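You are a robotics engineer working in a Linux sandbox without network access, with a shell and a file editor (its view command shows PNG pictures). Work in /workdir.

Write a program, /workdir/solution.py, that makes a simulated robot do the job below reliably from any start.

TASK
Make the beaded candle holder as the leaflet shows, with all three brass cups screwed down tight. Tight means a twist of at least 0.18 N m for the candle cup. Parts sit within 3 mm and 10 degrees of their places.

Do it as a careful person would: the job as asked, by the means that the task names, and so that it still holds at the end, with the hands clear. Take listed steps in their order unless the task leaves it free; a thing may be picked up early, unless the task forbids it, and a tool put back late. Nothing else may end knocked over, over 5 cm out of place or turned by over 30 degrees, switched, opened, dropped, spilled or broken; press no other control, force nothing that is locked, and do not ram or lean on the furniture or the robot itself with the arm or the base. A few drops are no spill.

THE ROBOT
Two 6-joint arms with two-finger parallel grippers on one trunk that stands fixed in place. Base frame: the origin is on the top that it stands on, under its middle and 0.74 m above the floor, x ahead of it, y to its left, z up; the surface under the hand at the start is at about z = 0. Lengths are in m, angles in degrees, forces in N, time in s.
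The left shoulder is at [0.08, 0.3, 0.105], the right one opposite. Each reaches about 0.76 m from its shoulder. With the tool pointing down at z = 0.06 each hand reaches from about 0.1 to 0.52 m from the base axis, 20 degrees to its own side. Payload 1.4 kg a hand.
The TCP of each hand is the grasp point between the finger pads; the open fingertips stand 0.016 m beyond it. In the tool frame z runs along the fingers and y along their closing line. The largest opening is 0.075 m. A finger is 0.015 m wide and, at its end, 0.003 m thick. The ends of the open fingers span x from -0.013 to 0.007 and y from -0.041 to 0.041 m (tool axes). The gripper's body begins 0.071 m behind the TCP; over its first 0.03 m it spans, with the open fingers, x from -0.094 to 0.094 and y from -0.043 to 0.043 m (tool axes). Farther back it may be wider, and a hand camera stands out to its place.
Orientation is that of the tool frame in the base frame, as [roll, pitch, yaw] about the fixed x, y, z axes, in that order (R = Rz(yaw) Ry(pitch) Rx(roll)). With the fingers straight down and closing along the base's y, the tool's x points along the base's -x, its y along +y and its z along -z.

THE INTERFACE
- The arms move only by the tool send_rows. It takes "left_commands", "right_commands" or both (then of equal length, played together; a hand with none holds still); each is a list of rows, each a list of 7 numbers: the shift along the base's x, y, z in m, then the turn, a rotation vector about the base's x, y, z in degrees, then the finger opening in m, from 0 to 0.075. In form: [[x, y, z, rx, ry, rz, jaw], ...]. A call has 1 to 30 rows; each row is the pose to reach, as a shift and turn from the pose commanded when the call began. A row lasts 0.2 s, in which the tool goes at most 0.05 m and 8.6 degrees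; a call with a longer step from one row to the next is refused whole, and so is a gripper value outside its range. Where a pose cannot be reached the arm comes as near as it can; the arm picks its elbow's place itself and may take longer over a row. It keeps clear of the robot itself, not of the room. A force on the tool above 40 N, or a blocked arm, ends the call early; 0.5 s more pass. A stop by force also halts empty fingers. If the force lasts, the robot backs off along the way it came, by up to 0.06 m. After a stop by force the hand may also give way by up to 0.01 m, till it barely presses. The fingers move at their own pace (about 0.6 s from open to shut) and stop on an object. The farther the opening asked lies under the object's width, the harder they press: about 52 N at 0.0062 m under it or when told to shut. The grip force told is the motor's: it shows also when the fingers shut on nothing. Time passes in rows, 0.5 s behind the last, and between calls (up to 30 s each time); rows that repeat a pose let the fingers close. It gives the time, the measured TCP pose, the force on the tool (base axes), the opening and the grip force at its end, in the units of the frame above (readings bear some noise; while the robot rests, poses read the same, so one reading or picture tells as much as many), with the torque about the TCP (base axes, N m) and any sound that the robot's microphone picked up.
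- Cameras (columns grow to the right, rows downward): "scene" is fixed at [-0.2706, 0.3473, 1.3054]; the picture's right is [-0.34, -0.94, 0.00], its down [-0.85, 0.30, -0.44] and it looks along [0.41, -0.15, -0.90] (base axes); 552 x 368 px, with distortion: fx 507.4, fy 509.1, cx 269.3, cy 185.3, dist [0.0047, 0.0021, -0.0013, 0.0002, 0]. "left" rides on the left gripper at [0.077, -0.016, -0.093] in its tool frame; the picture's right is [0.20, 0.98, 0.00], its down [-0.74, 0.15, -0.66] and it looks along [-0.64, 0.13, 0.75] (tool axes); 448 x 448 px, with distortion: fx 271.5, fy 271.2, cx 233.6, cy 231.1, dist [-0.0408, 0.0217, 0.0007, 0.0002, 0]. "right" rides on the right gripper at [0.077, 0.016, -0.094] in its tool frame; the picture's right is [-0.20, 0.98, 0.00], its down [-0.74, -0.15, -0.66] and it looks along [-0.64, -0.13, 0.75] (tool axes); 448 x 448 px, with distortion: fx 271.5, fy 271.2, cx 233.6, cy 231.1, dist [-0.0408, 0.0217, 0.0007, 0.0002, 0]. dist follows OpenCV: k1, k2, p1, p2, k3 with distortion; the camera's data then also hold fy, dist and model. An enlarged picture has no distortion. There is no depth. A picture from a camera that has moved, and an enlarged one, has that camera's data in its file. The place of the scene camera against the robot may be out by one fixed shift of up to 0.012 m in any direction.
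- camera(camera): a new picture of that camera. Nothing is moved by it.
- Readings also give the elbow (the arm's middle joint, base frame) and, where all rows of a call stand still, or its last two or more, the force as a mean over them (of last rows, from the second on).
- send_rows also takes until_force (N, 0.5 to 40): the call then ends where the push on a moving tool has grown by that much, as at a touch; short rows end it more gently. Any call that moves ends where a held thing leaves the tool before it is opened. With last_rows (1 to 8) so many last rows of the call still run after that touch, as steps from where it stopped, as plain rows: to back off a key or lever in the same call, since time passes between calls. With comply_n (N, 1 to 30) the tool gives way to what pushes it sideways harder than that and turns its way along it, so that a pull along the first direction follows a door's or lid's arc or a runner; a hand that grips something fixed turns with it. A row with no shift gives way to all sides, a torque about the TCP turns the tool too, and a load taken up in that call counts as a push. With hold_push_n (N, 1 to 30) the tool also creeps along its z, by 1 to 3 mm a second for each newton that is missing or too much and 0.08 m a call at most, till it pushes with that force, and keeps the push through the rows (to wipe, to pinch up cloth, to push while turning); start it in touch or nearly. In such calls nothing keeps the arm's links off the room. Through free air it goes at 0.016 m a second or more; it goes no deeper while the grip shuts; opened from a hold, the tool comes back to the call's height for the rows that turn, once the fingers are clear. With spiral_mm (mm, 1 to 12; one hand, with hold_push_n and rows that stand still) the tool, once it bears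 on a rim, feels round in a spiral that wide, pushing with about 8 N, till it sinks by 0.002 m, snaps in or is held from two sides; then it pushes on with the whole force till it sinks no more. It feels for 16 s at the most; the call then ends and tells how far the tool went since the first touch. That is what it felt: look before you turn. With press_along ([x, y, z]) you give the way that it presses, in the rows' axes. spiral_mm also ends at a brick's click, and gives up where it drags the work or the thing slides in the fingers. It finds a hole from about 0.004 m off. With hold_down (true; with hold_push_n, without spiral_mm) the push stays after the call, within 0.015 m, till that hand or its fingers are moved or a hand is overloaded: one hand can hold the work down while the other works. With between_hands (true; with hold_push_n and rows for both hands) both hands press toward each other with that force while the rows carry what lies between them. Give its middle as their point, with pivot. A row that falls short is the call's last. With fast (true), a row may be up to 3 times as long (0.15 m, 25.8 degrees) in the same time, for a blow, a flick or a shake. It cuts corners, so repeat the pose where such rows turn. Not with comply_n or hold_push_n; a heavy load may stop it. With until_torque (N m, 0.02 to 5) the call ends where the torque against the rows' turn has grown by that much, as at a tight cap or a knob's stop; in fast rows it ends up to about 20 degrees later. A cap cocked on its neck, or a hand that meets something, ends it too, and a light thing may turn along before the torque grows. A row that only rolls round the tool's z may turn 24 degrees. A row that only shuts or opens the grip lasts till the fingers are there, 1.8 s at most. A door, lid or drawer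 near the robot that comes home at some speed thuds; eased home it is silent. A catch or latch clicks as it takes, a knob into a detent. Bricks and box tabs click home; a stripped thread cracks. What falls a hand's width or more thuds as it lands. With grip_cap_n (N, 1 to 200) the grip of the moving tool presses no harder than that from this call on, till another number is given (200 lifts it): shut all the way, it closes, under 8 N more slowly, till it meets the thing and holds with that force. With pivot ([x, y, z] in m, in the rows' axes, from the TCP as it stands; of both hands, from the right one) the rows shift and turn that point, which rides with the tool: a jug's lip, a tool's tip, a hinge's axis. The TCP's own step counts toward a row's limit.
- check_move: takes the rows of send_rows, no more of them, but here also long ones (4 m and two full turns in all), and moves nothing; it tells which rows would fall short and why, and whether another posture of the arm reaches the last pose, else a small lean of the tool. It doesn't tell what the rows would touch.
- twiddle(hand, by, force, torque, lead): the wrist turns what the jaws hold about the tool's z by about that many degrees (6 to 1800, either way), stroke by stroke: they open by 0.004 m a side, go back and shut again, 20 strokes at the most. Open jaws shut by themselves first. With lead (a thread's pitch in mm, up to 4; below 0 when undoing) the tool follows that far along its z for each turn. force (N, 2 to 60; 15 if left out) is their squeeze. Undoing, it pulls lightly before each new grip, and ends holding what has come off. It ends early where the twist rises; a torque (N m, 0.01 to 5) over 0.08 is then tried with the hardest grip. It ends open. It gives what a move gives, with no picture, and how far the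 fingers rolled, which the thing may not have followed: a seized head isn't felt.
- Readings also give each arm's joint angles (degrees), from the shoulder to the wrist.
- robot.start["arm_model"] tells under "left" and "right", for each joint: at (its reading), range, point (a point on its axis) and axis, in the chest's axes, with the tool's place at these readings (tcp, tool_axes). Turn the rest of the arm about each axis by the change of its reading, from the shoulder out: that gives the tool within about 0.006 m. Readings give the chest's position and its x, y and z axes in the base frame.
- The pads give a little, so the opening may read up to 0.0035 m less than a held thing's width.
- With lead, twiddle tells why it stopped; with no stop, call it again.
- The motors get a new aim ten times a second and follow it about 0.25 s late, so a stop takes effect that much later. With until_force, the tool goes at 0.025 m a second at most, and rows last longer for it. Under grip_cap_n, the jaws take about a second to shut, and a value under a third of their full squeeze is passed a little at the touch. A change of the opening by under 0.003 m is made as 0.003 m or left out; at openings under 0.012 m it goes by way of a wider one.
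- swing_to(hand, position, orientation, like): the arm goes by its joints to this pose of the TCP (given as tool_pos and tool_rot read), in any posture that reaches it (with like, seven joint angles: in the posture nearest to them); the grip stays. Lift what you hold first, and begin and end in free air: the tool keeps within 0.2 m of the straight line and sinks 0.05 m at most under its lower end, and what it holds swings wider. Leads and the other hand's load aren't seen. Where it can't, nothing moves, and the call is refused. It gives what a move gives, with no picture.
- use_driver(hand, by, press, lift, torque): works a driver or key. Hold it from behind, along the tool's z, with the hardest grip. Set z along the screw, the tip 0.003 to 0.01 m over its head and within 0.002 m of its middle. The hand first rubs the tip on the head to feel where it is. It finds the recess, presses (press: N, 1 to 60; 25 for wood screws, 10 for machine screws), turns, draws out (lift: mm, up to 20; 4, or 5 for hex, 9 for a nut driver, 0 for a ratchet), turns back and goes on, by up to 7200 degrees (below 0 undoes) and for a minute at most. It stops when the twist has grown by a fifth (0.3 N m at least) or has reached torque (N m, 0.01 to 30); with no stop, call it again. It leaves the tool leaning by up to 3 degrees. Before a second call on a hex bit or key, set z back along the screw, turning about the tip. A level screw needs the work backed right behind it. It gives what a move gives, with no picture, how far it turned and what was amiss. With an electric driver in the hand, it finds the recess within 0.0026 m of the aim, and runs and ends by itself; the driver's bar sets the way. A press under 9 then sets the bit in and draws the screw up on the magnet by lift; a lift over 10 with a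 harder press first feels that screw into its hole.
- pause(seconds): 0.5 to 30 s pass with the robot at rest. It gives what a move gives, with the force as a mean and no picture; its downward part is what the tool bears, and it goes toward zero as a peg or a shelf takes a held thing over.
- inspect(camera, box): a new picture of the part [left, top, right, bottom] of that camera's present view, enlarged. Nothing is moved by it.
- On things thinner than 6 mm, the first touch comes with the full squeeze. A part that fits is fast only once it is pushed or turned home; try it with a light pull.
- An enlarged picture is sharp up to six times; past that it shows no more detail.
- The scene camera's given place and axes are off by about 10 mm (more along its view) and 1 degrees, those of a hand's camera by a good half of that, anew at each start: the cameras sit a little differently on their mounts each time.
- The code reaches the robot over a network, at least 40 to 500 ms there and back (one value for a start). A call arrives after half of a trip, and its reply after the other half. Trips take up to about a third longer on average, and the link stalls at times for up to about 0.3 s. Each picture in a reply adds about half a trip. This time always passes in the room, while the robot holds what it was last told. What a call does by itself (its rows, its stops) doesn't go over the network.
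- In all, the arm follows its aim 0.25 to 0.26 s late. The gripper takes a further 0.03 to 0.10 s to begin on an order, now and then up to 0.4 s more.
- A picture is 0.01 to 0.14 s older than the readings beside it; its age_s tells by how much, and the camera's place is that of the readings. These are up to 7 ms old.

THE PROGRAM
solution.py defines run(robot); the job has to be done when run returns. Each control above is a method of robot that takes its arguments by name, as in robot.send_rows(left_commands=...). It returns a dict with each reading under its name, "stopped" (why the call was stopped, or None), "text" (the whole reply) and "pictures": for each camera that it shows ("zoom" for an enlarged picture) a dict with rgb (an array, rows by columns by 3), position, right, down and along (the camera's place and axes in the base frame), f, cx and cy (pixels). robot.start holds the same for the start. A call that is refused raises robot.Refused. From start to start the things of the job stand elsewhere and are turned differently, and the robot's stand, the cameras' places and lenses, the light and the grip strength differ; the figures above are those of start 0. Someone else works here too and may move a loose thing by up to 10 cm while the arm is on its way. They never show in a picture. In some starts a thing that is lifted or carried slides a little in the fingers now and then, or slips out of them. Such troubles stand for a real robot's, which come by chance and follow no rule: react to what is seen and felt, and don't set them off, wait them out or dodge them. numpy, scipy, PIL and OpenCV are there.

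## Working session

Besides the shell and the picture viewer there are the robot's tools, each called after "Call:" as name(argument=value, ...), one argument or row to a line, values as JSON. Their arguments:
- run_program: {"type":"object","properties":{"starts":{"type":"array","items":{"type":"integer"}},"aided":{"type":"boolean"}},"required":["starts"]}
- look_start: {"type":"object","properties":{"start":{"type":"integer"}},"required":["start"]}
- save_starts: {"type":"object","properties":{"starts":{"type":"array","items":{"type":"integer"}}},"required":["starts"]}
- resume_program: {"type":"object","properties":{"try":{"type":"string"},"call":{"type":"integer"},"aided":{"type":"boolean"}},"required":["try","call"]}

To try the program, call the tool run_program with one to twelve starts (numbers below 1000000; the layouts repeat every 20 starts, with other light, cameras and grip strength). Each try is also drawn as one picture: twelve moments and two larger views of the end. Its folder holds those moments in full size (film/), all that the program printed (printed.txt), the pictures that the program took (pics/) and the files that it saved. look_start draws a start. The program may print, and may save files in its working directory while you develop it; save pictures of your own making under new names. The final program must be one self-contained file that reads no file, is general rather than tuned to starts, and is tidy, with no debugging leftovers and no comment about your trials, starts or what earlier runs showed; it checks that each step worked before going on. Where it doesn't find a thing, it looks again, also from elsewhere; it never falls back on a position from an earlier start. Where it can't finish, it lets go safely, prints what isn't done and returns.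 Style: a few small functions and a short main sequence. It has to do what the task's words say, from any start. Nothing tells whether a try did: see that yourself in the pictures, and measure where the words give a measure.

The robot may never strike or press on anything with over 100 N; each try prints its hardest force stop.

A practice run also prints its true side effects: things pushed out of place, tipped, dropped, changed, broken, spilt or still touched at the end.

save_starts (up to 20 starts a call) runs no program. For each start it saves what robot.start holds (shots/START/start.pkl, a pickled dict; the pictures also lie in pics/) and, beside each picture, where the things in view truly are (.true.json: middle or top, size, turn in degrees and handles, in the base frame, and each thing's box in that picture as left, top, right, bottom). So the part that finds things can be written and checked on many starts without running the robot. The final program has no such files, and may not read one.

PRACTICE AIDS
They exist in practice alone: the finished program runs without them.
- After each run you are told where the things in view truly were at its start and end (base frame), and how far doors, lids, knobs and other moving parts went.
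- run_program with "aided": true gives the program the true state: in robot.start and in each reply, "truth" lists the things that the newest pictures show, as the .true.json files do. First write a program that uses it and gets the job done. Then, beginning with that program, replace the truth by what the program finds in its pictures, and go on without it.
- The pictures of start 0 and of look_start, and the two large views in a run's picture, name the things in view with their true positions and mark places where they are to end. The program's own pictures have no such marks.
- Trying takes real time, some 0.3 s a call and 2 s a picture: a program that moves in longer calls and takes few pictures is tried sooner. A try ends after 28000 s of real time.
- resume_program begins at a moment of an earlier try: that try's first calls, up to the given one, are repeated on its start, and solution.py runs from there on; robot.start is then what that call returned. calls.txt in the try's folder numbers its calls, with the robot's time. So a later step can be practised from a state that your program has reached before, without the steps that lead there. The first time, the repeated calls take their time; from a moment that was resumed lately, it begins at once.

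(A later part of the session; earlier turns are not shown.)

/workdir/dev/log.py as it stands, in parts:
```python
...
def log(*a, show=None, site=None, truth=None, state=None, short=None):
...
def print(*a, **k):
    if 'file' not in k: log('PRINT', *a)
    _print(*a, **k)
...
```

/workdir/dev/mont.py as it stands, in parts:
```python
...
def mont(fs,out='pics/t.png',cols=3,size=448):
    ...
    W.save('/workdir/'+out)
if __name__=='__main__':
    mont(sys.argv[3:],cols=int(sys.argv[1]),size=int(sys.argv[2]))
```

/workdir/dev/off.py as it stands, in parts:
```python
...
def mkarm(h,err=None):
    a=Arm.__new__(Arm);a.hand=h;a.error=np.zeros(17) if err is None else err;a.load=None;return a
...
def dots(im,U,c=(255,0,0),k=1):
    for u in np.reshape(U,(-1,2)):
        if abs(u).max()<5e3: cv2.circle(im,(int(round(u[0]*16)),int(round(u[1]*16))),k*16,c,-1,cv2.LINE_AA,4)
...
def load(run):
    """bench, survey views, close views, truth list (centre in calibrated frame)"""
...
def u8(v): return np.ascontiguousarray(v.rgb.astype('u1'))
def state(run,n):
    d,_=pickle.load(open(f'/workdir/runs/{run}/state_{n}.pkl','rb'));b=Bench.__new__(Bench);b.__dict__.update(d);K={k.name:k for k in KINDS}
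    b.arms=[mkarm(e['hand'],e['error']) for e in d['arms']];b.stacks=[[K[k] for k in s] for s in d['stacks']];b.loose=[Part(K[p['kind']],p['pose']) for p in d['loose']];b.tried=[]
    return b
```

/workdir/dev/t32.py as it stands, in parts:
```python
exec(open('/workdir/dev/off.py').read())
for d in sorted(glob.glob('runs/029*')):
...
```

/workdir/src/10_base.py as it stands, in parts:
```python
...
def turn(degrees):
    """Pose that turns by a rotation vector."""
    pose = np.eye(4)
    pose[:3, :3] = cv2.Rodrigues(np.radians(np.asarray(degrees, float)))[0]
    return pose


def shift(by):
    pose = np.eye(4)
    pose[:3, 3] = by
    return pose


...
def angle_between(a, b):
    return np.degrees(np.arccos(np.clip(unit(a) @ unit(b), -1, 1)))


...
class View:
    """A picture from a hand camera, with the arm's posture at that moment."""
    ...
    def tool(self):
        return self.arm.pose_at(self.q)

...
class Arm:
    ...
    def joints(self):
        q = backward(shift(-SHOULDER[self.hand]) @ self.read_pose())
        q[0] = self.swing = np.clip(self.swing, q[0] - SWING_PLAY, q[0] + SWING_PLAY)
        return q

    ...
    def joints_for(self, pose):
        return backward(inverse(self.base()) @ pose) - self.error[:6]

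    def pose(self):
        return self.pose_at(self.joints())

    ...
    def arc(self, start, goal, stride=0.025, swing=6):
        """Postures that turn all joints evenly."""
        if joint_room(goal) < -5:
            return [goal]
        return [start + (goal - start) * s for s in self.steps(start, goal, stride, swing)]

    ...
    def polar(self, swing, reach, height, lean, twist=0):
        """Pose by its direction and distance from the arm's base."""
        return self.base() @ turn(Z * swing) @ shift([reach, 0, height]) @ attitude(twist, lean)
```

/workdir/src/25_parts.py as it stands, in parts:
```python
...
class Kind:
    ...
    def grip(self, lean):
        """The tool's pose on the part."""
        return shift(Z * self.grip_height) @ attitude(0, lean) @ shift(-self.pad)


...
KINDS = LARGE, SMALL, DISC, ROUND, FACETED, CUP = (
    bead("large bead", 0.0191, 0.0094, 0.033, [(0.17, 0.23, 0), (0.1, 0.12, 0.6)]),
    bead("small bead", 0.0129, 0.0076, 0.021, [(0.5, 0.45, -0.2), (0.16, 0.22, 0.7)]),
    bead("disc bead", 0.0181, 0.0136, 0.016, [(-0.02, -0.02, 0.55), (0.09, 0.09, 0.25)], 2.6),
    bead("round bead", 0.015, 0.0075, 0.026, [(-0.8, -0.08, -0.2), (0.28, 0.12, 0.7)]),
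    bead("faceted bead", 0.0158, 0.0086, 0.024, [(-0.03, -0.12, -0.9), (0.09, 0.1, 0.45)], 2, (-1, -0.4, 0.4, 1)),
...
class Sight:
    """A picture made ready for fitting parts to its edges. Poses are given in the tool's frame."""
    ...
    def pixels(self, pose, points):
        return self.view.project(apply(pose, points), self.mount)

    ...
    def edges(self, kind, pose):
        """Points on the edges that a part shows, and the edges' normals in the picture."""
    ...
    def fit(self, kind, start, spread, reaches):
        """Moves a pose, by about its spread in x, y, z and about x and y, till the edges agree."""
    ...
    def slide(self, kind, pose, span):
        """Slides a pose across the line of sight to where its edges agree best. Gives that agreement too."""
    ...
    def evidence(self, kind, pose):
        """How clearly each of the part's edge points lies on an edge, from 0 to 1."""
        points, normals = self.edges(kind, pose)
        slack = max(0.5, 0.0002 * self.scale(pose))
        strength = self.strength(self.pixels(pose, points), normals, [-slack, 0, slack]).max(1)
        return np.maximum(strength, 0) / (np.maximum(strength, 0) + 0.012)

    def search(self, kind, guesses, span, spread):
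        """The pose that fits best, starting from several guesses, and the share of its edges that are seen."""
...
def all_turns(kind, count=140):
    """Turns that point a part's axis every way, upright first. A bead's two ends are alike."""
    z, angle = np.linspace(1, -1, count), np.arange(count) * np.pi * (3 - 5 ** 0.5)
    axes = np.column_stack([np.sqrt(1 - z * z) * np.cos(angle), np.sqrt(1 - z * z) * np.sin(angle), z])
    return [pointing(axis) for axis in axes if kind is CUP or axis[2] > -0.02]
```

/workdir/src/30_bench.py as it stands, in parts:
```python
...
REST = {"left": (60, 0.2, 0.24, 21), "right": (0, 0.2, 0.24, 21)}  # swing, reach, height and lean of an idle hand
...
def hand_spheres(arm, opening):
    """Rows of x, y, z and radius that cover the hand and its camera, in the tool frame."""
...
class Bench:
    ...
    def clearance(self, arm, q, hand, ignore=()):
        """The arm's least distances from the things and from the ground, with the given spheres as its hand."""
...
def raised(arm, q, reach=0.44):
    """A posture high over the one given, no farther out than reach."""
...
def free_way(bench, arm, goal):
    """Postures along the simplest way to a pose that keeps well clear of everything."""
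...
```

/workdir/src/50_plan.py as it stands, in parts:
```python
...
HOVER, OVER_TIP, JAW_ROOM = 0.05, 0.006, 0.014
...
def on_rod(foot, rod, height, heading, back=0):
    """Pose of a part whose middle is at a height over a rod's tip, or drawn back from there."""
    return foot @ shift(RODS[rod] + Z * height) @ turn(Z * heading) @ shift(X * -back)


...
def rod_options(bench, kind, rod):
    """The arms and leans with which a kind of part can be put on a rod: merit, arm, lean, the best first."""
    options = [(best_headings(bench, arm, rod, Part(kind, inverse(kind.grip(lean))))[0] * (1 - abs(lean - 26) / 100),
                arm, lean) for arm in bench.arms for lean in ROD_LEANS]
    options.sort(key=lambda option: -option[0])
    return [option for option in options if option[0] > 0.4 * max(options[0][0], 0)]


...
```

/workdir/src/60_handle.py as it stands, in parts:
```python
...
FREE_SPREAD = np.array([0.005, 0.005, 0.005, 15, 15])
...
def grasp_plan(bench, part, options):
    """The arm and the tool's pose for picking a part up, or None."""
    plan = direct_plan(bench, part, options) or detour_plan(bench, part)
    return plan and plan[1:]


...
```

View /workdir/pics/t.png

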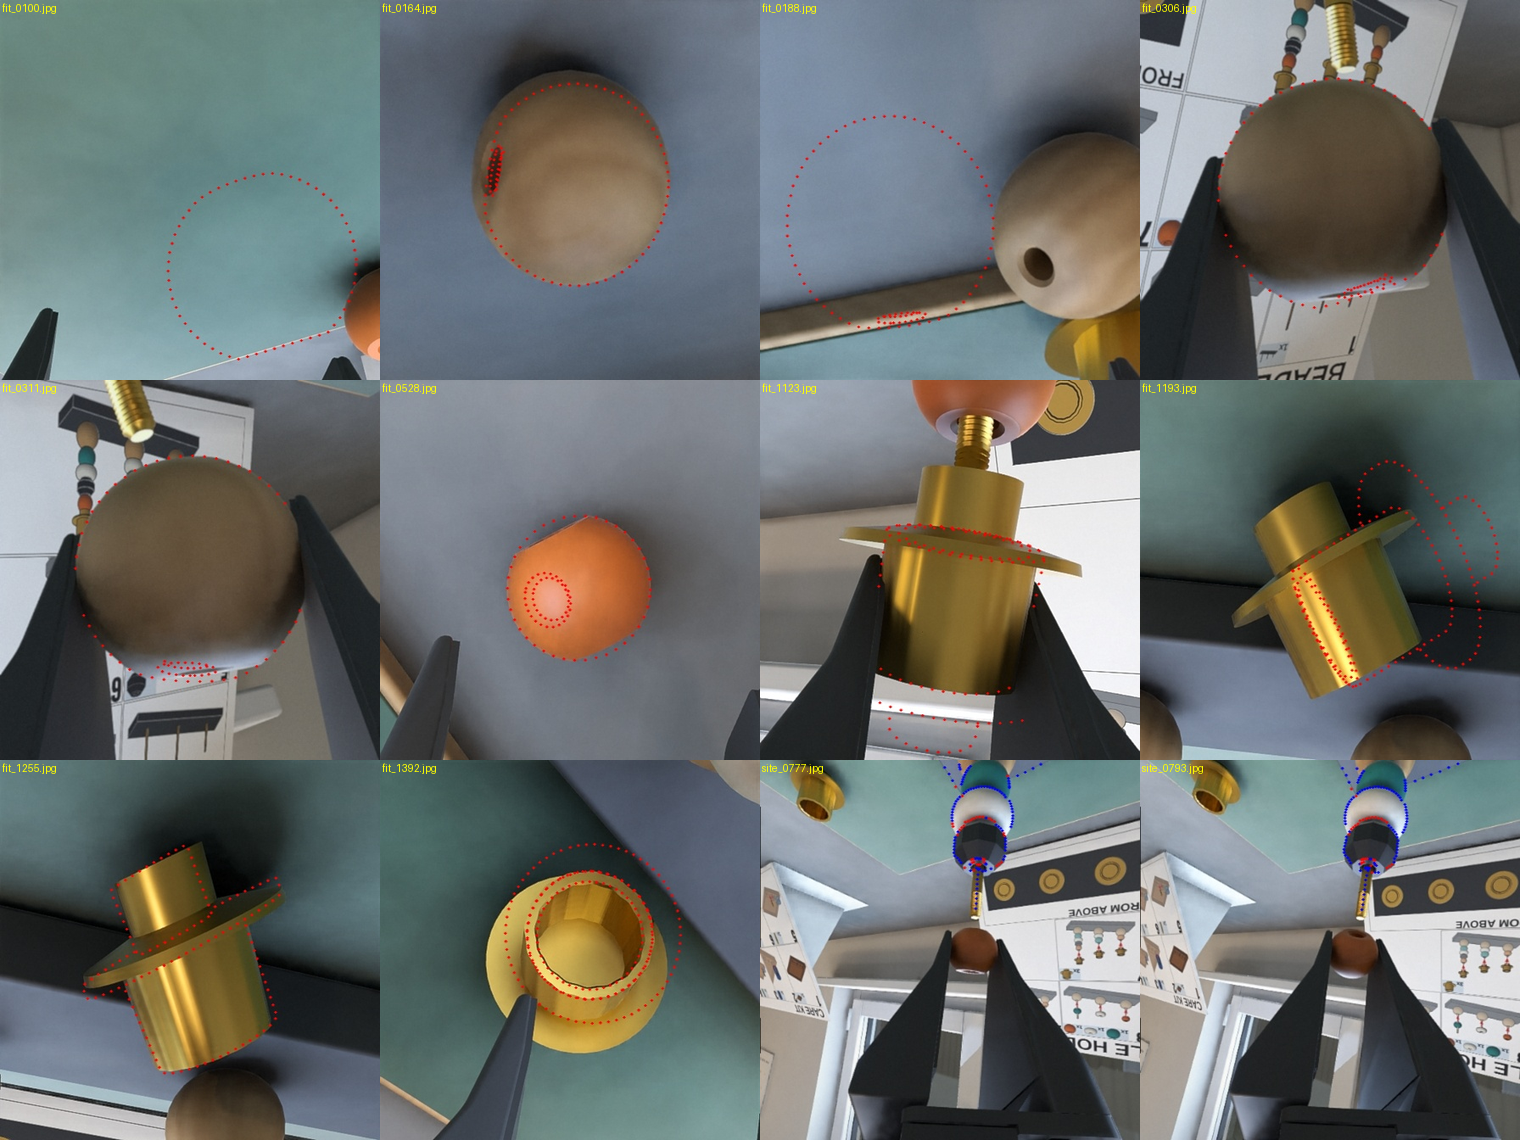

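```bash
cd /workdir && cat >> dev/t27.py <<'E'
print()
for sel,name in ((lambda r:r[2]<2,'rod01'),(lambda r:r[2]==2 and r[0]!='start11','rod2')):
    E=np.array([r[5] for r in rows if sel(r)])
    for nm,e in (('first',E[:,1]),('last',E[:,2]),('both',E[:,3]),('avg',(E[:,1]+E[:,2])/2),('avg3',(E[:,0]+E[:,1]+E[:,2])/3)): print(name,nm,e.mean(0).round(2),e.std(0).round(2),e[:,0].min().round(1),e[:,0].max().round(1))
    for k in sorted({r[1] for r in rows if sel(r)}):
        E=np.array([r[5] for r in rows if sel(r) and r[1]==k]);print('   ',k,len(E),*['%.1f±%.1f'%(E[:,i,0].mean(),E[:,i,0].std()) for i in range(4)])
E
python dev/t27.py 029 | tail -20
```

```text
rod01 last [-0.38 -0.07  0.36] [0.59 0.57 0.87] -2.0 0.8
rod01 both [-0.23 -0.13  0.48] [0.66 0.62 0.85] -1.8 1.9
rod01 avg [-0.21 -0.11  0.38] [0.61 0.59 0.85] -1.9 1.4
rod01 avg3 [-0.61 -0.09 -0.21] [0.69 0.57 0.71] -2.1 1.1
    cup 20 -2.2±0.9 -0.2±0.6 -0.6±0.6 -0.4±0.6
    disc 13 -1.0±1.3 -0.3±0.6 -0.6±0.4 -0.4±0.6
    large 24 -0.7±1.1 0.3±0.4 -0.0±0.4 0.2±0.6
    round 12 -0.9±0.6 0.4±0.7 -0.1±0.4 0.1±0.4
    small 12 -2.2±0.6 -0.6±0.8 -0.8±0.6 -0.8±0.6
rod2 first [ 0.33  0.2  -0.09] [1.24 0.91 0.97] -3.4 3.7
rod2 last [ 0.15  0.17 -0.14] [1.16 0.63 1.06] -1.5 3.4
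rod2 both [0.21 0.2  0.09] [1.2  0.73 1.09] -1.9 3.8
rod2 avg [ 0.24  0.18 -0.11] [1.14 0.71 0.94] -2.4 3.4
rod2 avg3 [-0.03  0.14 -0.73] [1.09 0.73 0.8 ] -3.0 2.7
    cup 12 -1.1±2.5 0.3±1.5 0.3±1.0 0.3±1.0
    disc 12 -1.5±0.7 -0.5±0.9 -0.4±0.6 -0.7±0.7
    faceted 13 -0.4±0.8 0.9±1.4 0.8±1.5 0.8±1.4
    large 11 0.3±0.7 0.7±0.9 0.0±1.0 0.5±1.3
    round 11 0.3±0.8 0.7±0.8 0.4±1.1 0.5±1.0
    small 9 -1.1±0.7 -0.0±0.9 -0.5±0.8 -0.4±0.9
```

```bash
cd /workdir && cat > dev/t33.py <<'E'
exec(open('/workdir/dev/off.py').read())
K={k.name:k for k in KINDS}
def getfit(f):
    d,name,p=pickle.load(open(f,'rb'))
    v=View.__new__(View);v.__dict__.update(d);v.arm=mkarm(d['arm'],d['error']);v.rgb=cv2.imdecode(d['rgb'],1).astype('f4')
    return Sight(v),K[name],p
def draw(s,k,p,f):
    im=u8(s.view);dots(im,s.pixels(p,s.edges(k,p)[0]));cv2.imwrite(f,im[...,::-1]);return f
def score(s,k,p): return (s.evidence(k,p)-.35).sum()
if __name__=='__main__' and len(sys.argv)>1 and sys.argv[1]=='hard':
    out=[]
    for n in (164,306,311,528,1123,1193,1255,1392):
        s,k,p=getfit(f'runs/029_start11/fit_{n:04d}.pkl');t=time.time()
        G=[shift(p[:3,3])@w for w in all_turns(k,600)]
        rough=sorted((s.slide(k,g,.016) for g in G),key=lambda e:-e[0]);t1=time.time()
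        P=[s.fit(k,g,FREE_SPREAD,(.003,.002,.0015,.001,.0006)) for _,g in rough[:60]];t2=time.time()
        sc=[score(s,k,q) for q in P];i=int(np.argmax(sc));q=s.fit(k,P[i],FREE_SPREAD,(.0006,.0005))
        print(n,k.name,'old %.1f %.2f'%(score(s,k,p),s.evidence(k,p).mean()),'new %.1f %.2f'%(score(s,k,q),s.evidence(k,q).mean()),'rank',[j for j,x in enumerate(sc) if x>sc[i]*.93][:6],'ang %.0f'%angle_between(p[:3,2],q[:3,2]),((q-p)[:3,3]*1e3).round(1),'ms/slide %.1f ms/fit %.0f'%((t1-t)/len(G)*1e3,(t2-t1)/60*1e3))
        out.append(draw(s,k,q,f'pics/h{n}.jpg'))
    mont(4,380,out)
E
cat dev/mont.py; python dev/t33.py hard
```

```text
import sys,glob
from PIL import Image,ImageDraw
def mont(fs,out='pics/t.png',cols=3,size=448):
    rows=(len(fs)+cols-1)//cols
    W=Image.new('RGB',(size*cols,size*rows))
    for i,f in enumerate(fs):
        im=Image.open(f).convert('RGB') if isinstance(f,str) else Image.fromarray(f)
        k=size/max(im.size); im=im.resize((int(im.size[0]*k),int(im.size[1]*k)),Image.LANCZOS)
        if isinstance(f,str): ImageDraw.Draw(im).text((2,2),f.split('/')[-1],fill=(255,255,0))
        W.paste(im,((i%cols)*size,(i//cols)*size))
    W.save('/workdir/'+out)
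if __name__=='__main__':
    mont(sys.argv[3:],cols=int(sys.argv[1]),size=int(sys.argv[2]))
164 large bead old 26.9 0.63 new 47.6 0.83 rank [2, 4, 6, 8, 13] ang 167 [ 4.   0.  -7.6] ms/slide 3.9 ms/fit 6
306 large bead old 29.6 0.75 new 29.4 0.74 rank [3, 7, 12, 14, 28] ang 176 [ 0.1  0.  -0.3] ms/slide 2.6 ms/fit 6
311 large bead old 27.8 0.72 new 27.2 0.70 rank [3, 5, 8, 9, 19, 23] ang 165 [0. 0. 0.] ms/slide 2.6 ms/fit 6
528 small bead old 21.6 0.60 new 22.0 0.60 rank [0, 2, 3, 5, 7, 8] ang 179 [ 0.2 -0.  -0.2] ms/slide 2.5 ms/fit 6
1123 candle cup old 37.8 0.65 new 39.6 0.65 rank [1] ang 2 [ 0.7  1.4 -0.9] ms/slide 3.1 ms/fit 9
1193 candle cup old 27.8 0.50 new 57.9 0.84 rank [0, 7] ang 88 [ -4.6 -13.8   1.4] ms/slide 4.9 ms/fit 9
1255 candle cup old 15.4 0.48 new 44.2 0.71 rank [3] ang 5 [ 0.6 -0.  -0.6] ms/slide 5.0 ms/fit 8
1392 candle cup old 72.6 0.69 new 100.6 0.87 rank [1, 2, 9, 13, 26, 35] ang 21 [-1.2 -2.6 -9.3] ms/slide 4.2 ms/fit 10Traceback (most recent call last):
  File "/workdir/dev/t33.py", line 20, in <module>
    mont(4,380,out)
    ~~~~^^^^^^^^^^^
  File "/workdir/dev/mont.py", line 4, in mont
    rows=(len(fs)+cols-1)//cols
          ~~~^^^^
TypeError: object of type 'int' has no len()
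```

```bash
cd /workdir && sed -i 's/mont(4,380,out)/mont(out,cols=4,size=380)/' dev/t33.py && cat > dev/t34.py <<'E'
exec(open('/workdir/dev/t33.py').read())
import re
rng=np.random.default_rng(0);cases=[]
for d in sorted(glob.glob('runs/029*')):
    for l in open(d+'/log.txt'):
        w=l.split()
        if len(w)>3 and w[1]=='find' and float(w[-1])>.45 and (float(w[-2])>12 or float(w[-1])<.7 or rng.random()<.08):
            off=np.array([float(x) for x in re.search(r'\[(.*?)\]',l)[1].split()])/1e3
            cases.append((f'{d}/fit_{int(w[0]):04d}.pkl',off))
print(len(cases))
def var(s,k,pt,count,top,reaches,again):
    G=[shift(pt)@w for w in all_turns(k,count)]
    best=[]
    for r in range(again+1):
        rough=sorted((s.slide(k,g,.016 if r==0 else .004) for g in G),key=lambda e:-e[0])
        P=[s.fit(k,g,FREE_SPREAD,reaches) for _,g in rough[:top]]+best
        best=[max(P,key=lambda q:score(s,k,q))]
        G=[best[0]@turn([x,y,0]) for x in (0,-14,14) for y in (0,-14,14)]
    return s.fit(k,best[0],FREE_SPREAD,(.0006,.0005))
R0=(.002,.0015,.001,.0006);R1=(.003,.002,.0015,.001,.0006);R2=(.004,.003,.002,.0015,.001,.0006)
V={'old':(140,10,R0,0),'r1':(140,10,R1,0),'r1t30':(140,30,R1,0),'r2t30':(140,30,R2,0),'r1t20a':(140,20,R1,1),'r2t30a':(140,30,R2,1),'300r1t30a':(300,30,R1,1)}
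S=[];T=np.zeros(len(V))
for f,off in cases:
    s,k,p=getfit(f);pt=p[:3,3]-s.view.tool()[:3,:3].T@off;row=[]
    for i,a in enumerate(V.values()):
        t=time.time();row.append(score(s,k,var(s,k,pt,*a)));T[i]+=time.time()-t
    S.append(row)
    if min(row)<.9*max(row): print(f[9:],k.name,np.round(row))
S=np.array(S);D=1-S/S.max(1,keepdims=True)
for n,d,t in zip(V,D.T,T): print(n,(d>.05).sum(),(d>.1).sum(),(d>.2).sum(),'%.2f s'%(t/len(S)))
E
python dev/t34.py
```

```text
85
start10/fit_0103.pkl large bead [32. 32. 42. 42. 42. 42. 42.]
start10/fit_0107.pkl large bead [41. 53. 53. 53. 53. 53. 53.]
start11/fit_0164.pkl large bead [27. 36. 36. 48. 48. 48. 47.]
start11/fit_0528.pkl small bead [21. 21. 21. 21. 21. 21. 24.]
start11/fit_0590.pkl small bead [21. 25. 25. 25. 25. 25. 21.]
start11/fit_0874.pkl small bead [35. 36. 36. 34. 49. 49. 49.]
start16/fit_0291.pkl round bead [27. 24. 24. 28. 28. 28. 28.]
start16/fit_0450.pkl faceted bead [44. 44. 44. 39. 44. 44. 46.]
start2/fit_0619.pkl candle cup [ 78.  89.  89.  97.  95.  97. 104.]
start4/fit_0071.pkl large bead [29. 30. 30. 50. 50. 50. 50.]
start4/fit_0459.pkl candle cup [ 86. 108. 108. 108. 108. 108. 107.]
start4/fit_0463.pkl candle cup [64. 80. 80. 70. 84. 78. 83.]
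start5/fit_0477.pkl faceted bead [31. 31. 31. 31. 35. 34. 32.]
old 18 11 7 0.39 s
r1 15 8 4 0.41 s
r1t30 14 7 3 0.57 s
r2t30 9 5 1 0.62 s
r1t20a 6 1 0 0.58 s
r2t30a 4 1 0 0.72 s
300r1t30a 4 1 0 1.02 s
```

```bash
cd /workdir && awk '($1>=200 && $1<=228)' runs/029_start3/log.txt | cut -c1-200; echo;  awk '($1>=280 && $1<=350)' runs/029_start7/log.txt | cut -c1-200; echo; awk '($1>=240 && $1<=335)' runs/029_start2/log.txt | cut -c1-200; echo; awk '($1>=118 && $1<=215)' runs/029_start13/log.txt | cut -c1-200; echo;  awk '($1>=300 && $1<=326)' runs/029_start9/log.txt | cut -c1-200
```

```text
201   site [2.3 -2.3 1.0] [-0.3 -0.1 -0.5] 301 220 0.41
202   find small bead [-0.4 -0.1 0.2] 0.26 0.83
202 SEEN small bead 0 [-0.4 -0.1 0.2]
202 STEP disc bead 1
207   find disc bead [1.8 1.4 1.9] 0.37 0.90
207 pick disc bead right [241.8 43.4 20.1] 1.86 24.68 1.71
212   lower [-0.1 0.6 1.3] [0.0 0.4 0.3] 
215   load [-0.6 0.0 12.1] [-0.6 0.0 -0.5] 0.76 0.87 0.0347
218   load [-0.6 0.7 11.6] [0.0 0.7 -0.5] 0.0748 0.87 0.0347
218   site [-0.9 -1.1 2.6] [-0.3 0.1 -0.4] 385 295 0.42
222   site [-1.5 -1.1 2.7] [-0.3 0.1 -0.3] 386 262 0.46
223   load [-0.4 0.4 11.9] [0.1 -0.3 0.3] 1.30 0.85 0.0347
223   site [-1.3 -1.1 2.8] [-0.4 0.2 -0.4] 778 538 0.48
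223   est [-1.3 -2.7 0.6] [-0.4 -1.9 -2.0] [0.1 -1.9 -2.1] [-0.1 -1.9 -2.2] 55.95 TRUE [-1.0 -2.0 -1.0] 0 -100.00 foot [355.0 135.0 -90.0]
223 PRINT Trouble: a pose is out of reach

283   site [0.7 1.1 1.9] [-0.0 0.5 0.3] 382 262 0.43
284   find round bead [-0.4 -0.7 0.5] 0.12 0.82
284 SEEN round bead 1 [-0.4 -0.7 0.5]
284 STEP disc bead 2
287 PRINT Trouble: there is no free way
335   foot [312.4 135.5 0.0] 0.19 [316.0 134.0 0.2]
335   site [-3.8 1.5 1.4] [0.1 0.3 0.0] 2434 1859 0.47
335   foot [311.9 135.6 0.0] 0.23
338   site [1.7 -1.1 1.2] [-0.3 0.4 -0.5] 312 224 0.47
339   find disc bead [3.6 7.7 3.7] 7.88 0.16
341   site [1.7 -0.5 2.1] [-0.4 0.5 -0.1] 367 280 0.45
342   find disc bead [-0.5 7.0 4.2] 3.15 0.31
344   site [1.9 -2.1 1.4] [-0.1 -0.0 -0.5] 221 177 0.45
345   find disc bead [5.0 0.7 -1.2] 18.19 0.15
349   find disc bead [-1.2 0.1 8.3] 40.83 0.93

242   site [1.4 -0.7 1.5] [0.0 -0.0 -0.3] 405 324 0.35
243   find disc bead [-0.2 -0.6 -0.7] 0.22 0.75
243 SEEN disc bead 1 [-0.2 -0.6 -0.7]
243 STEP round bead 2
246   find round bead [1.1 -1.3 1.6] 0.29 0.90
252   find round bead [-0.5 2.5 2.5] 0.48 0.91
252 pick round bead right [208.7 11.2 13.1] 2.48 24.91 77.17
255   lower [-0.1 0.0 0.1] [0.5 1.1 1.0] 
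258   load [10.2 1.3 15.2] [10.2 1.3 6.6] 44.59 0.49 0.0249
258 PRINT Trouble: the round bead is not clearly seen in the fingers
308   foot [354.2 139.9 0.0] 0.60 [356.0 138.0 0.6]
308   site [-1.7 1.8 1.0] [-0.0 0.3 -0.3] 1931 1478 0.46
308   foot [354.0 139.8 0.0] 0.29
311   site [1.8 -0.8 1.3] [0.0 -0.3 0.5] 288 250 0.35
312   find round bead [-3.0 -8.4 -5.3] 4.91 0.19
314   site [2.6 -0.5 1.1] [-0.1 -0.4 0.6] 315 268 0.39
315   find round bead [1.3 7.4 -0.9] 2.94 0.15
317   site [1.5 -0.1 1.7] [0.1 -0.3 0.4] 155 141 0.24
318   find round bead [5.8 5.1 1.1] 4.37 0.16
323   find round bead [-1.0 -0.5 3.9] 72.38 0.86
329   find round bead [2.6 -0.4 -0.7] 67.99 0.81
329 pick round bead left [189.5 53.1 15.0] -0.76 12.70 82.32
335   lower [0.2 -0.4 0.8] [-0.7 0.0 0.4] 

119   site [1.4 0.4 0.8] [-0.1 -0.3 0.1] 120 97 0.23
120   find large bead [-0.3 0.9 0.6] 0.31 0.77
120 SEEN large bead 0 [-0.3 0.9 0.6]
120 STEP large bead 1
124   find large bead [-2.0 0.5 1.5] 0.52 0.87
124 pick large bead right [472.0 -117.5 28.6] 1.38 29.84 3.47
132   lower [0.5 0.9 1.4] [0.0 1.3 1.0] 
135   load [0.1 0.2 5.8] [0.1 0.2 -1.2] 0.37 0.86 0.0362
136 PRINT Trouble: the arm was stopped on its way: stopped in row 5 (right hand): the held thing left the tool; the commanded pose is now the measured one
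186   foot [349.2 134.8 0.0] -0.0979 [352.0 134.0 -0.1]
186   site [-2.5 1.2 -0.3] [0.0 -0.2 -0.0] 1095 905 0.32
186   foot [349.8 135.2 0.0] -0.14
190   site [-1.1 -0.5 1.9] [-0.1 0.2 -0.2] 217 171 0.24
191   find large bead [6.8 -6.7 7.0] 8.26 0.19
193   site [-0.4 0.0 0.6] [0.3 -0.0 0.1] 183 146 0.30
194   find large bead [8.3 0.7 -4.2] 0.99 0.20
196   site [0.8 -0.4 2.0] [0.1 0.1 -0.3] 219 192 0.21
197   find large bead [-5.2 7.5 -4.7] 5.92 0.20
203   find large bead [-2.3 -5.7 6.8] 66.12 0.82
207   find large bead [1.0 -0.7 4.3] 65.16 0.84
207 pick large bead left [470.7 -42.3 31.1] 4.28 46.13 68.65
211   lower [-0.2 0.6 -0.3] [2.9 -1.2 0.7] 
214   load [1.1 -0.3 7.4] [1.1 -0.3 0.4] 1.51 0.88 0.0370

303   load [-0.1 -0.7 11.6] [0.2 -0.2 0.0] 0.33 0.84 0.0344
303   site [0.4 -0.1 2.8] [-0.5 -0.4 0.1] 278 204 0.48
307   site [1.4 -1.3 -0.5] [-0.1 -0.1 0.7] 192 170 0.31
308   load [-0.3 -1.3 11.5] [-0.2 -0.5 -0.0] 0.22 0.85 0.0344
308   site [0.0 0.3 3.0] [-0.2 -0.2 0.4] 505 323 0.51
308   est [-0.2 0.0 11.8] [0.0 -0.7 9.0] [-1.5 1.2 12.2] [0.1 -0.6 8.8] -50.46 TRUE [-1.0 1.0 10.0] 1 -94.00 foot [355.0 35.0 -90.0]
310   aligned [-0.4 -0.1 3.1] TRUE [1.0 -1.0 1.0] 0 -93.00 foot [355.0 35.0 -90.0]
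311   push [1.6 -1.7 -4.7] 5.20 [-3.0 4.8 -1.9] TRUE [3.0 -2.0 -7.0] 30 -87.00 foot [355.0 35.0 -90.0]
312   push [1.9 -1.6 -4.9] 10.28 [1.5 -0.8 4.8] TRUE [2.0 -2.0 -7.0] 30 -87.00 foot [355.0 35.0 -90.0]
314   load [-3.4 -1.0 10.4] [-3.1 0.3 -1.1] 22.42 0.63 0.0334
314   bottom [0.7 -3.6 -1.7] TRUE [2.0 -2.0 -7.0] 30 -87.00 foot [355.0 35.0 -90.0]
316   load [-0.9 -1.3 12.3] [2.6 -0.3 1.9] 20.72 0.80 0.0334
319   load [-1.4 -1.2 12.3] [-0.5 0.0 0.0] 0.48 0.90 0.0334
319 PRINT Trouble: the disc bead does not go onto the rod
323   lower [-0.4 -0.1 -0.4] [-0.7 -0.8 1.2] 
323 stand [259.5 -20.1 25.1] 19.20
```

```bash
cd /workdir && cat > dev/t35.py <<'E'
exec(open('/workdir/dev/off.py').read())
b=state('029_start3',202);a=b.arms[1]
print(b.foot[:3,3],[(round(e,2),x.hand,l) for e,x,l in rod_options(b,DISC,1)])
for h in (4,8,14,18):
    print(a.joints_for(on_rod(b.foot,1,h/1e3,55.95)@DISC.grip(24.7)))
for n in (218,223):
    d,name,p=pickle.load(open(f'runs/029_start3/fit_{n:04d}.pkl','rb'));print(d['q'])
E
python dev/t35.py; sed -n '215,226p' runs/029_start3/calls.txt; ls runs/029_start3 | head -20; ls runs/029_start7/state*
```

```text
[0.3514 0.1363 0.    ] [(np.float64(0.99), 'left', 25), (np.float64(0.99), 'right', 25), (np.float64(0.96), 'left', 30), (np.float64(0.96), 'right', 30), (np.float64(0.91), 'left', 35), (np.float64(0.91), 'left', 20), (np.float64(0.88), 'right', 35), (np.float64(0.86), 'left', 40), (np.float64(0.8), 'right', 40)]
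[55.1043 49.3746 32.2239 72.9442  2.1837  1.6201]
[55.0958 50.5114 29.107  74.9245  2.1873  1.6125]
[nan nan nan nan nan nan]
[nan nan nan nan nan nan]
[55.3553 25.8586 68.3402 51.0193  1.7634  1.9289]
[55.1021 50.3084 29.3791 75.4346  1.7782  1.9926]
215 347.4 s inspect
216 349.9 s send_rows
217 350.1 s camera
218 350.4 s inspect
219 353.4 s send_rows
220 354.4 s send_rows
221 355.5 s send_rows
222 355.7 s camera
223 356.0 s inspect
224 357.5 s send_rows
225 359.4 s send_rows
226 362.3 s send_rows
calls.txt
film
film.png
fit_0071.jpg
fit_0071.pkl
fit_0082.jpg
fit_0082.pkl
fit_0085.jpg
fit_0085.pkl
fit_0090.jpg
fit_0090.pkl
fit_0095.jpg
fit_0095.pkl
fit_0102.jpg
fit_0102.pkl
fit_0105.jpg
fit_0105.pkl
fit_0110.jpg
fit_0110.pkl
fit_0116.jpg
runs/029_start7/state_127.pkl
runs/029_start7/state_157.pkl
runs/029_start7/state_188.pkl
runs/029_start7/state_220.pkl
runs/029_start7/state_252.pkl
runs/029_start7/state_284.pkl
runs/029_start7/state_384.pkl
runs/029_start7/state_414.pkl
runs/029_start7/state_444.pkl
runs/029_start7/state_473.pkl
runs/029_start7/state_589.pkl
runs/029_start7/state_68.pkl
runs/029_start7/state_97.pkl
```

```bash
cd /workdir && cat > dev/t35.py <<'E'
exec(open('/workdir/dev/off.py').read())
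b=state('029_start7',284);print([(p.kind.name,p.pose[:3,3]) for p in b.loose])
d,name,p=pickle.load(open(f'runs/029_start7/fit_0284.pkl','rb'));print(d['arm'],d['q'])
opt=rod_options(b,DISC,2);print([(round(e,2),x.hand,l) for e,x,l in opt])
for part in [p for p in b.loose if p.kind is DISC]:
    arm,g=grasp_plan(b,part,opt);print(arm.hand,g,arm.joints_for(shift(Z*HOVER)@g))
    arm.joints=lambda:arm.joints_for(arm.polar(*REST[arm.hand]));arm.opening=lambda:.05
    hand=np.vstack([hand_spheres(arm,.05),[0,0,.012,.01]])
    print(arm.joints(),b.clearance(arm,arm.joints(),hand),b.clearance(arm,arm.joints_for(shift(Z*HOVER)@g),hand))
    try: print(len(free_way(b,arm,shift(Z*HOVER)@g)))
    except Trouble as t: print(t)
    end=arm.joints_for(shift(Z*HOVER)@g)
    st=[arm.joints(),raised(arm,arm.joints(),.2),raised(arm,end,.2),raised(arm,end),end]
    for a,c in zip(st,st[1:]): print(c,np.array([min(b.clearance(arm,q,hand)) for q in arm.arc(a,c)])*1e3)
E
python dev/t35.py
```

```text
[('candle cup', array([0.134, 0.03 , 0.018])), ('candle cup', array([ 0.232, -0.066,  0.03 ])), ('candle cup', array([0.242, 0.314, 0.03 ])), ('small bead', array([0.152 , 0.386 , 0.0105])), ('disc bead', array([ 0.176, -0.032,  0.008])), ('faceted bead', array([0.156, 0.232, 0.012]))]
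right [59.5044 23.4615 72.944  52.9098 -0.1059  4.2287]
[(np.float64(0.99), 'left', 25), (np.float64(0.99), 'right', 25), (np.float64(0.96), 'left', 30), (np.float64(0.96), 'right', 30), (np.float64(0.94), 'left', 20), (np.float64(0.91), 'left', 35), (np.float64(0.91), 'right', 35), (np.float64(0.87), 'right', 20), (np.float64(0.86), 'left', 40), (np.float64(0.86), 'right', 40)]
left [[-0.9659  0.      0.2588  0.1727]
 [ 0.      1.      0.     -0.032 ]
 [-0.2588  0.     -0.9659  0.0202]
 [ 0.      0.      0.      1.    ]] [-71.1333  16.6824  96.4832  63.643   13.6243 -71.0157]
[ 59.6021 -18.7202  92.4813  87.0248   0.3138  -0.8322] (np.float64(0.06173781074331315), np.float64(0.2093735886057311)) (np.float64(0.007857939892228567), np.float64(0.03657955549577343))
there is no free way
[ 59.6021 -20.5067  93.9982  85.2943   0.1569  -0.8322] [63.3877]
[-71.1333 -20.5067  93.9982  85.2943   6.8121 -71.0157] [ 65.8321  69.02    72.8883  77.3682  82.389   87.8811  93.7782 100.0189 106.5468 113.311  116.7853 108.5692 108.8211 108.8047 106.5828  97.8747  79.8793  62.5916
  46.7501  33.4622  24.2511  20.7617]
[-71.1333  11.5248  64.8361  82.425    6.8121 -71.0157] [  0.9904 -18.2273 -34.9696 -42.9104 -34.8808 -17.9764   1.499 ]
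[-71.1333  16.6824  96.4832  63.643   13.6243 -71.0157] [ 7.8095 12.5609 15.711  17.2433 17.1667 15.5186 12.3734  7.8579]
```

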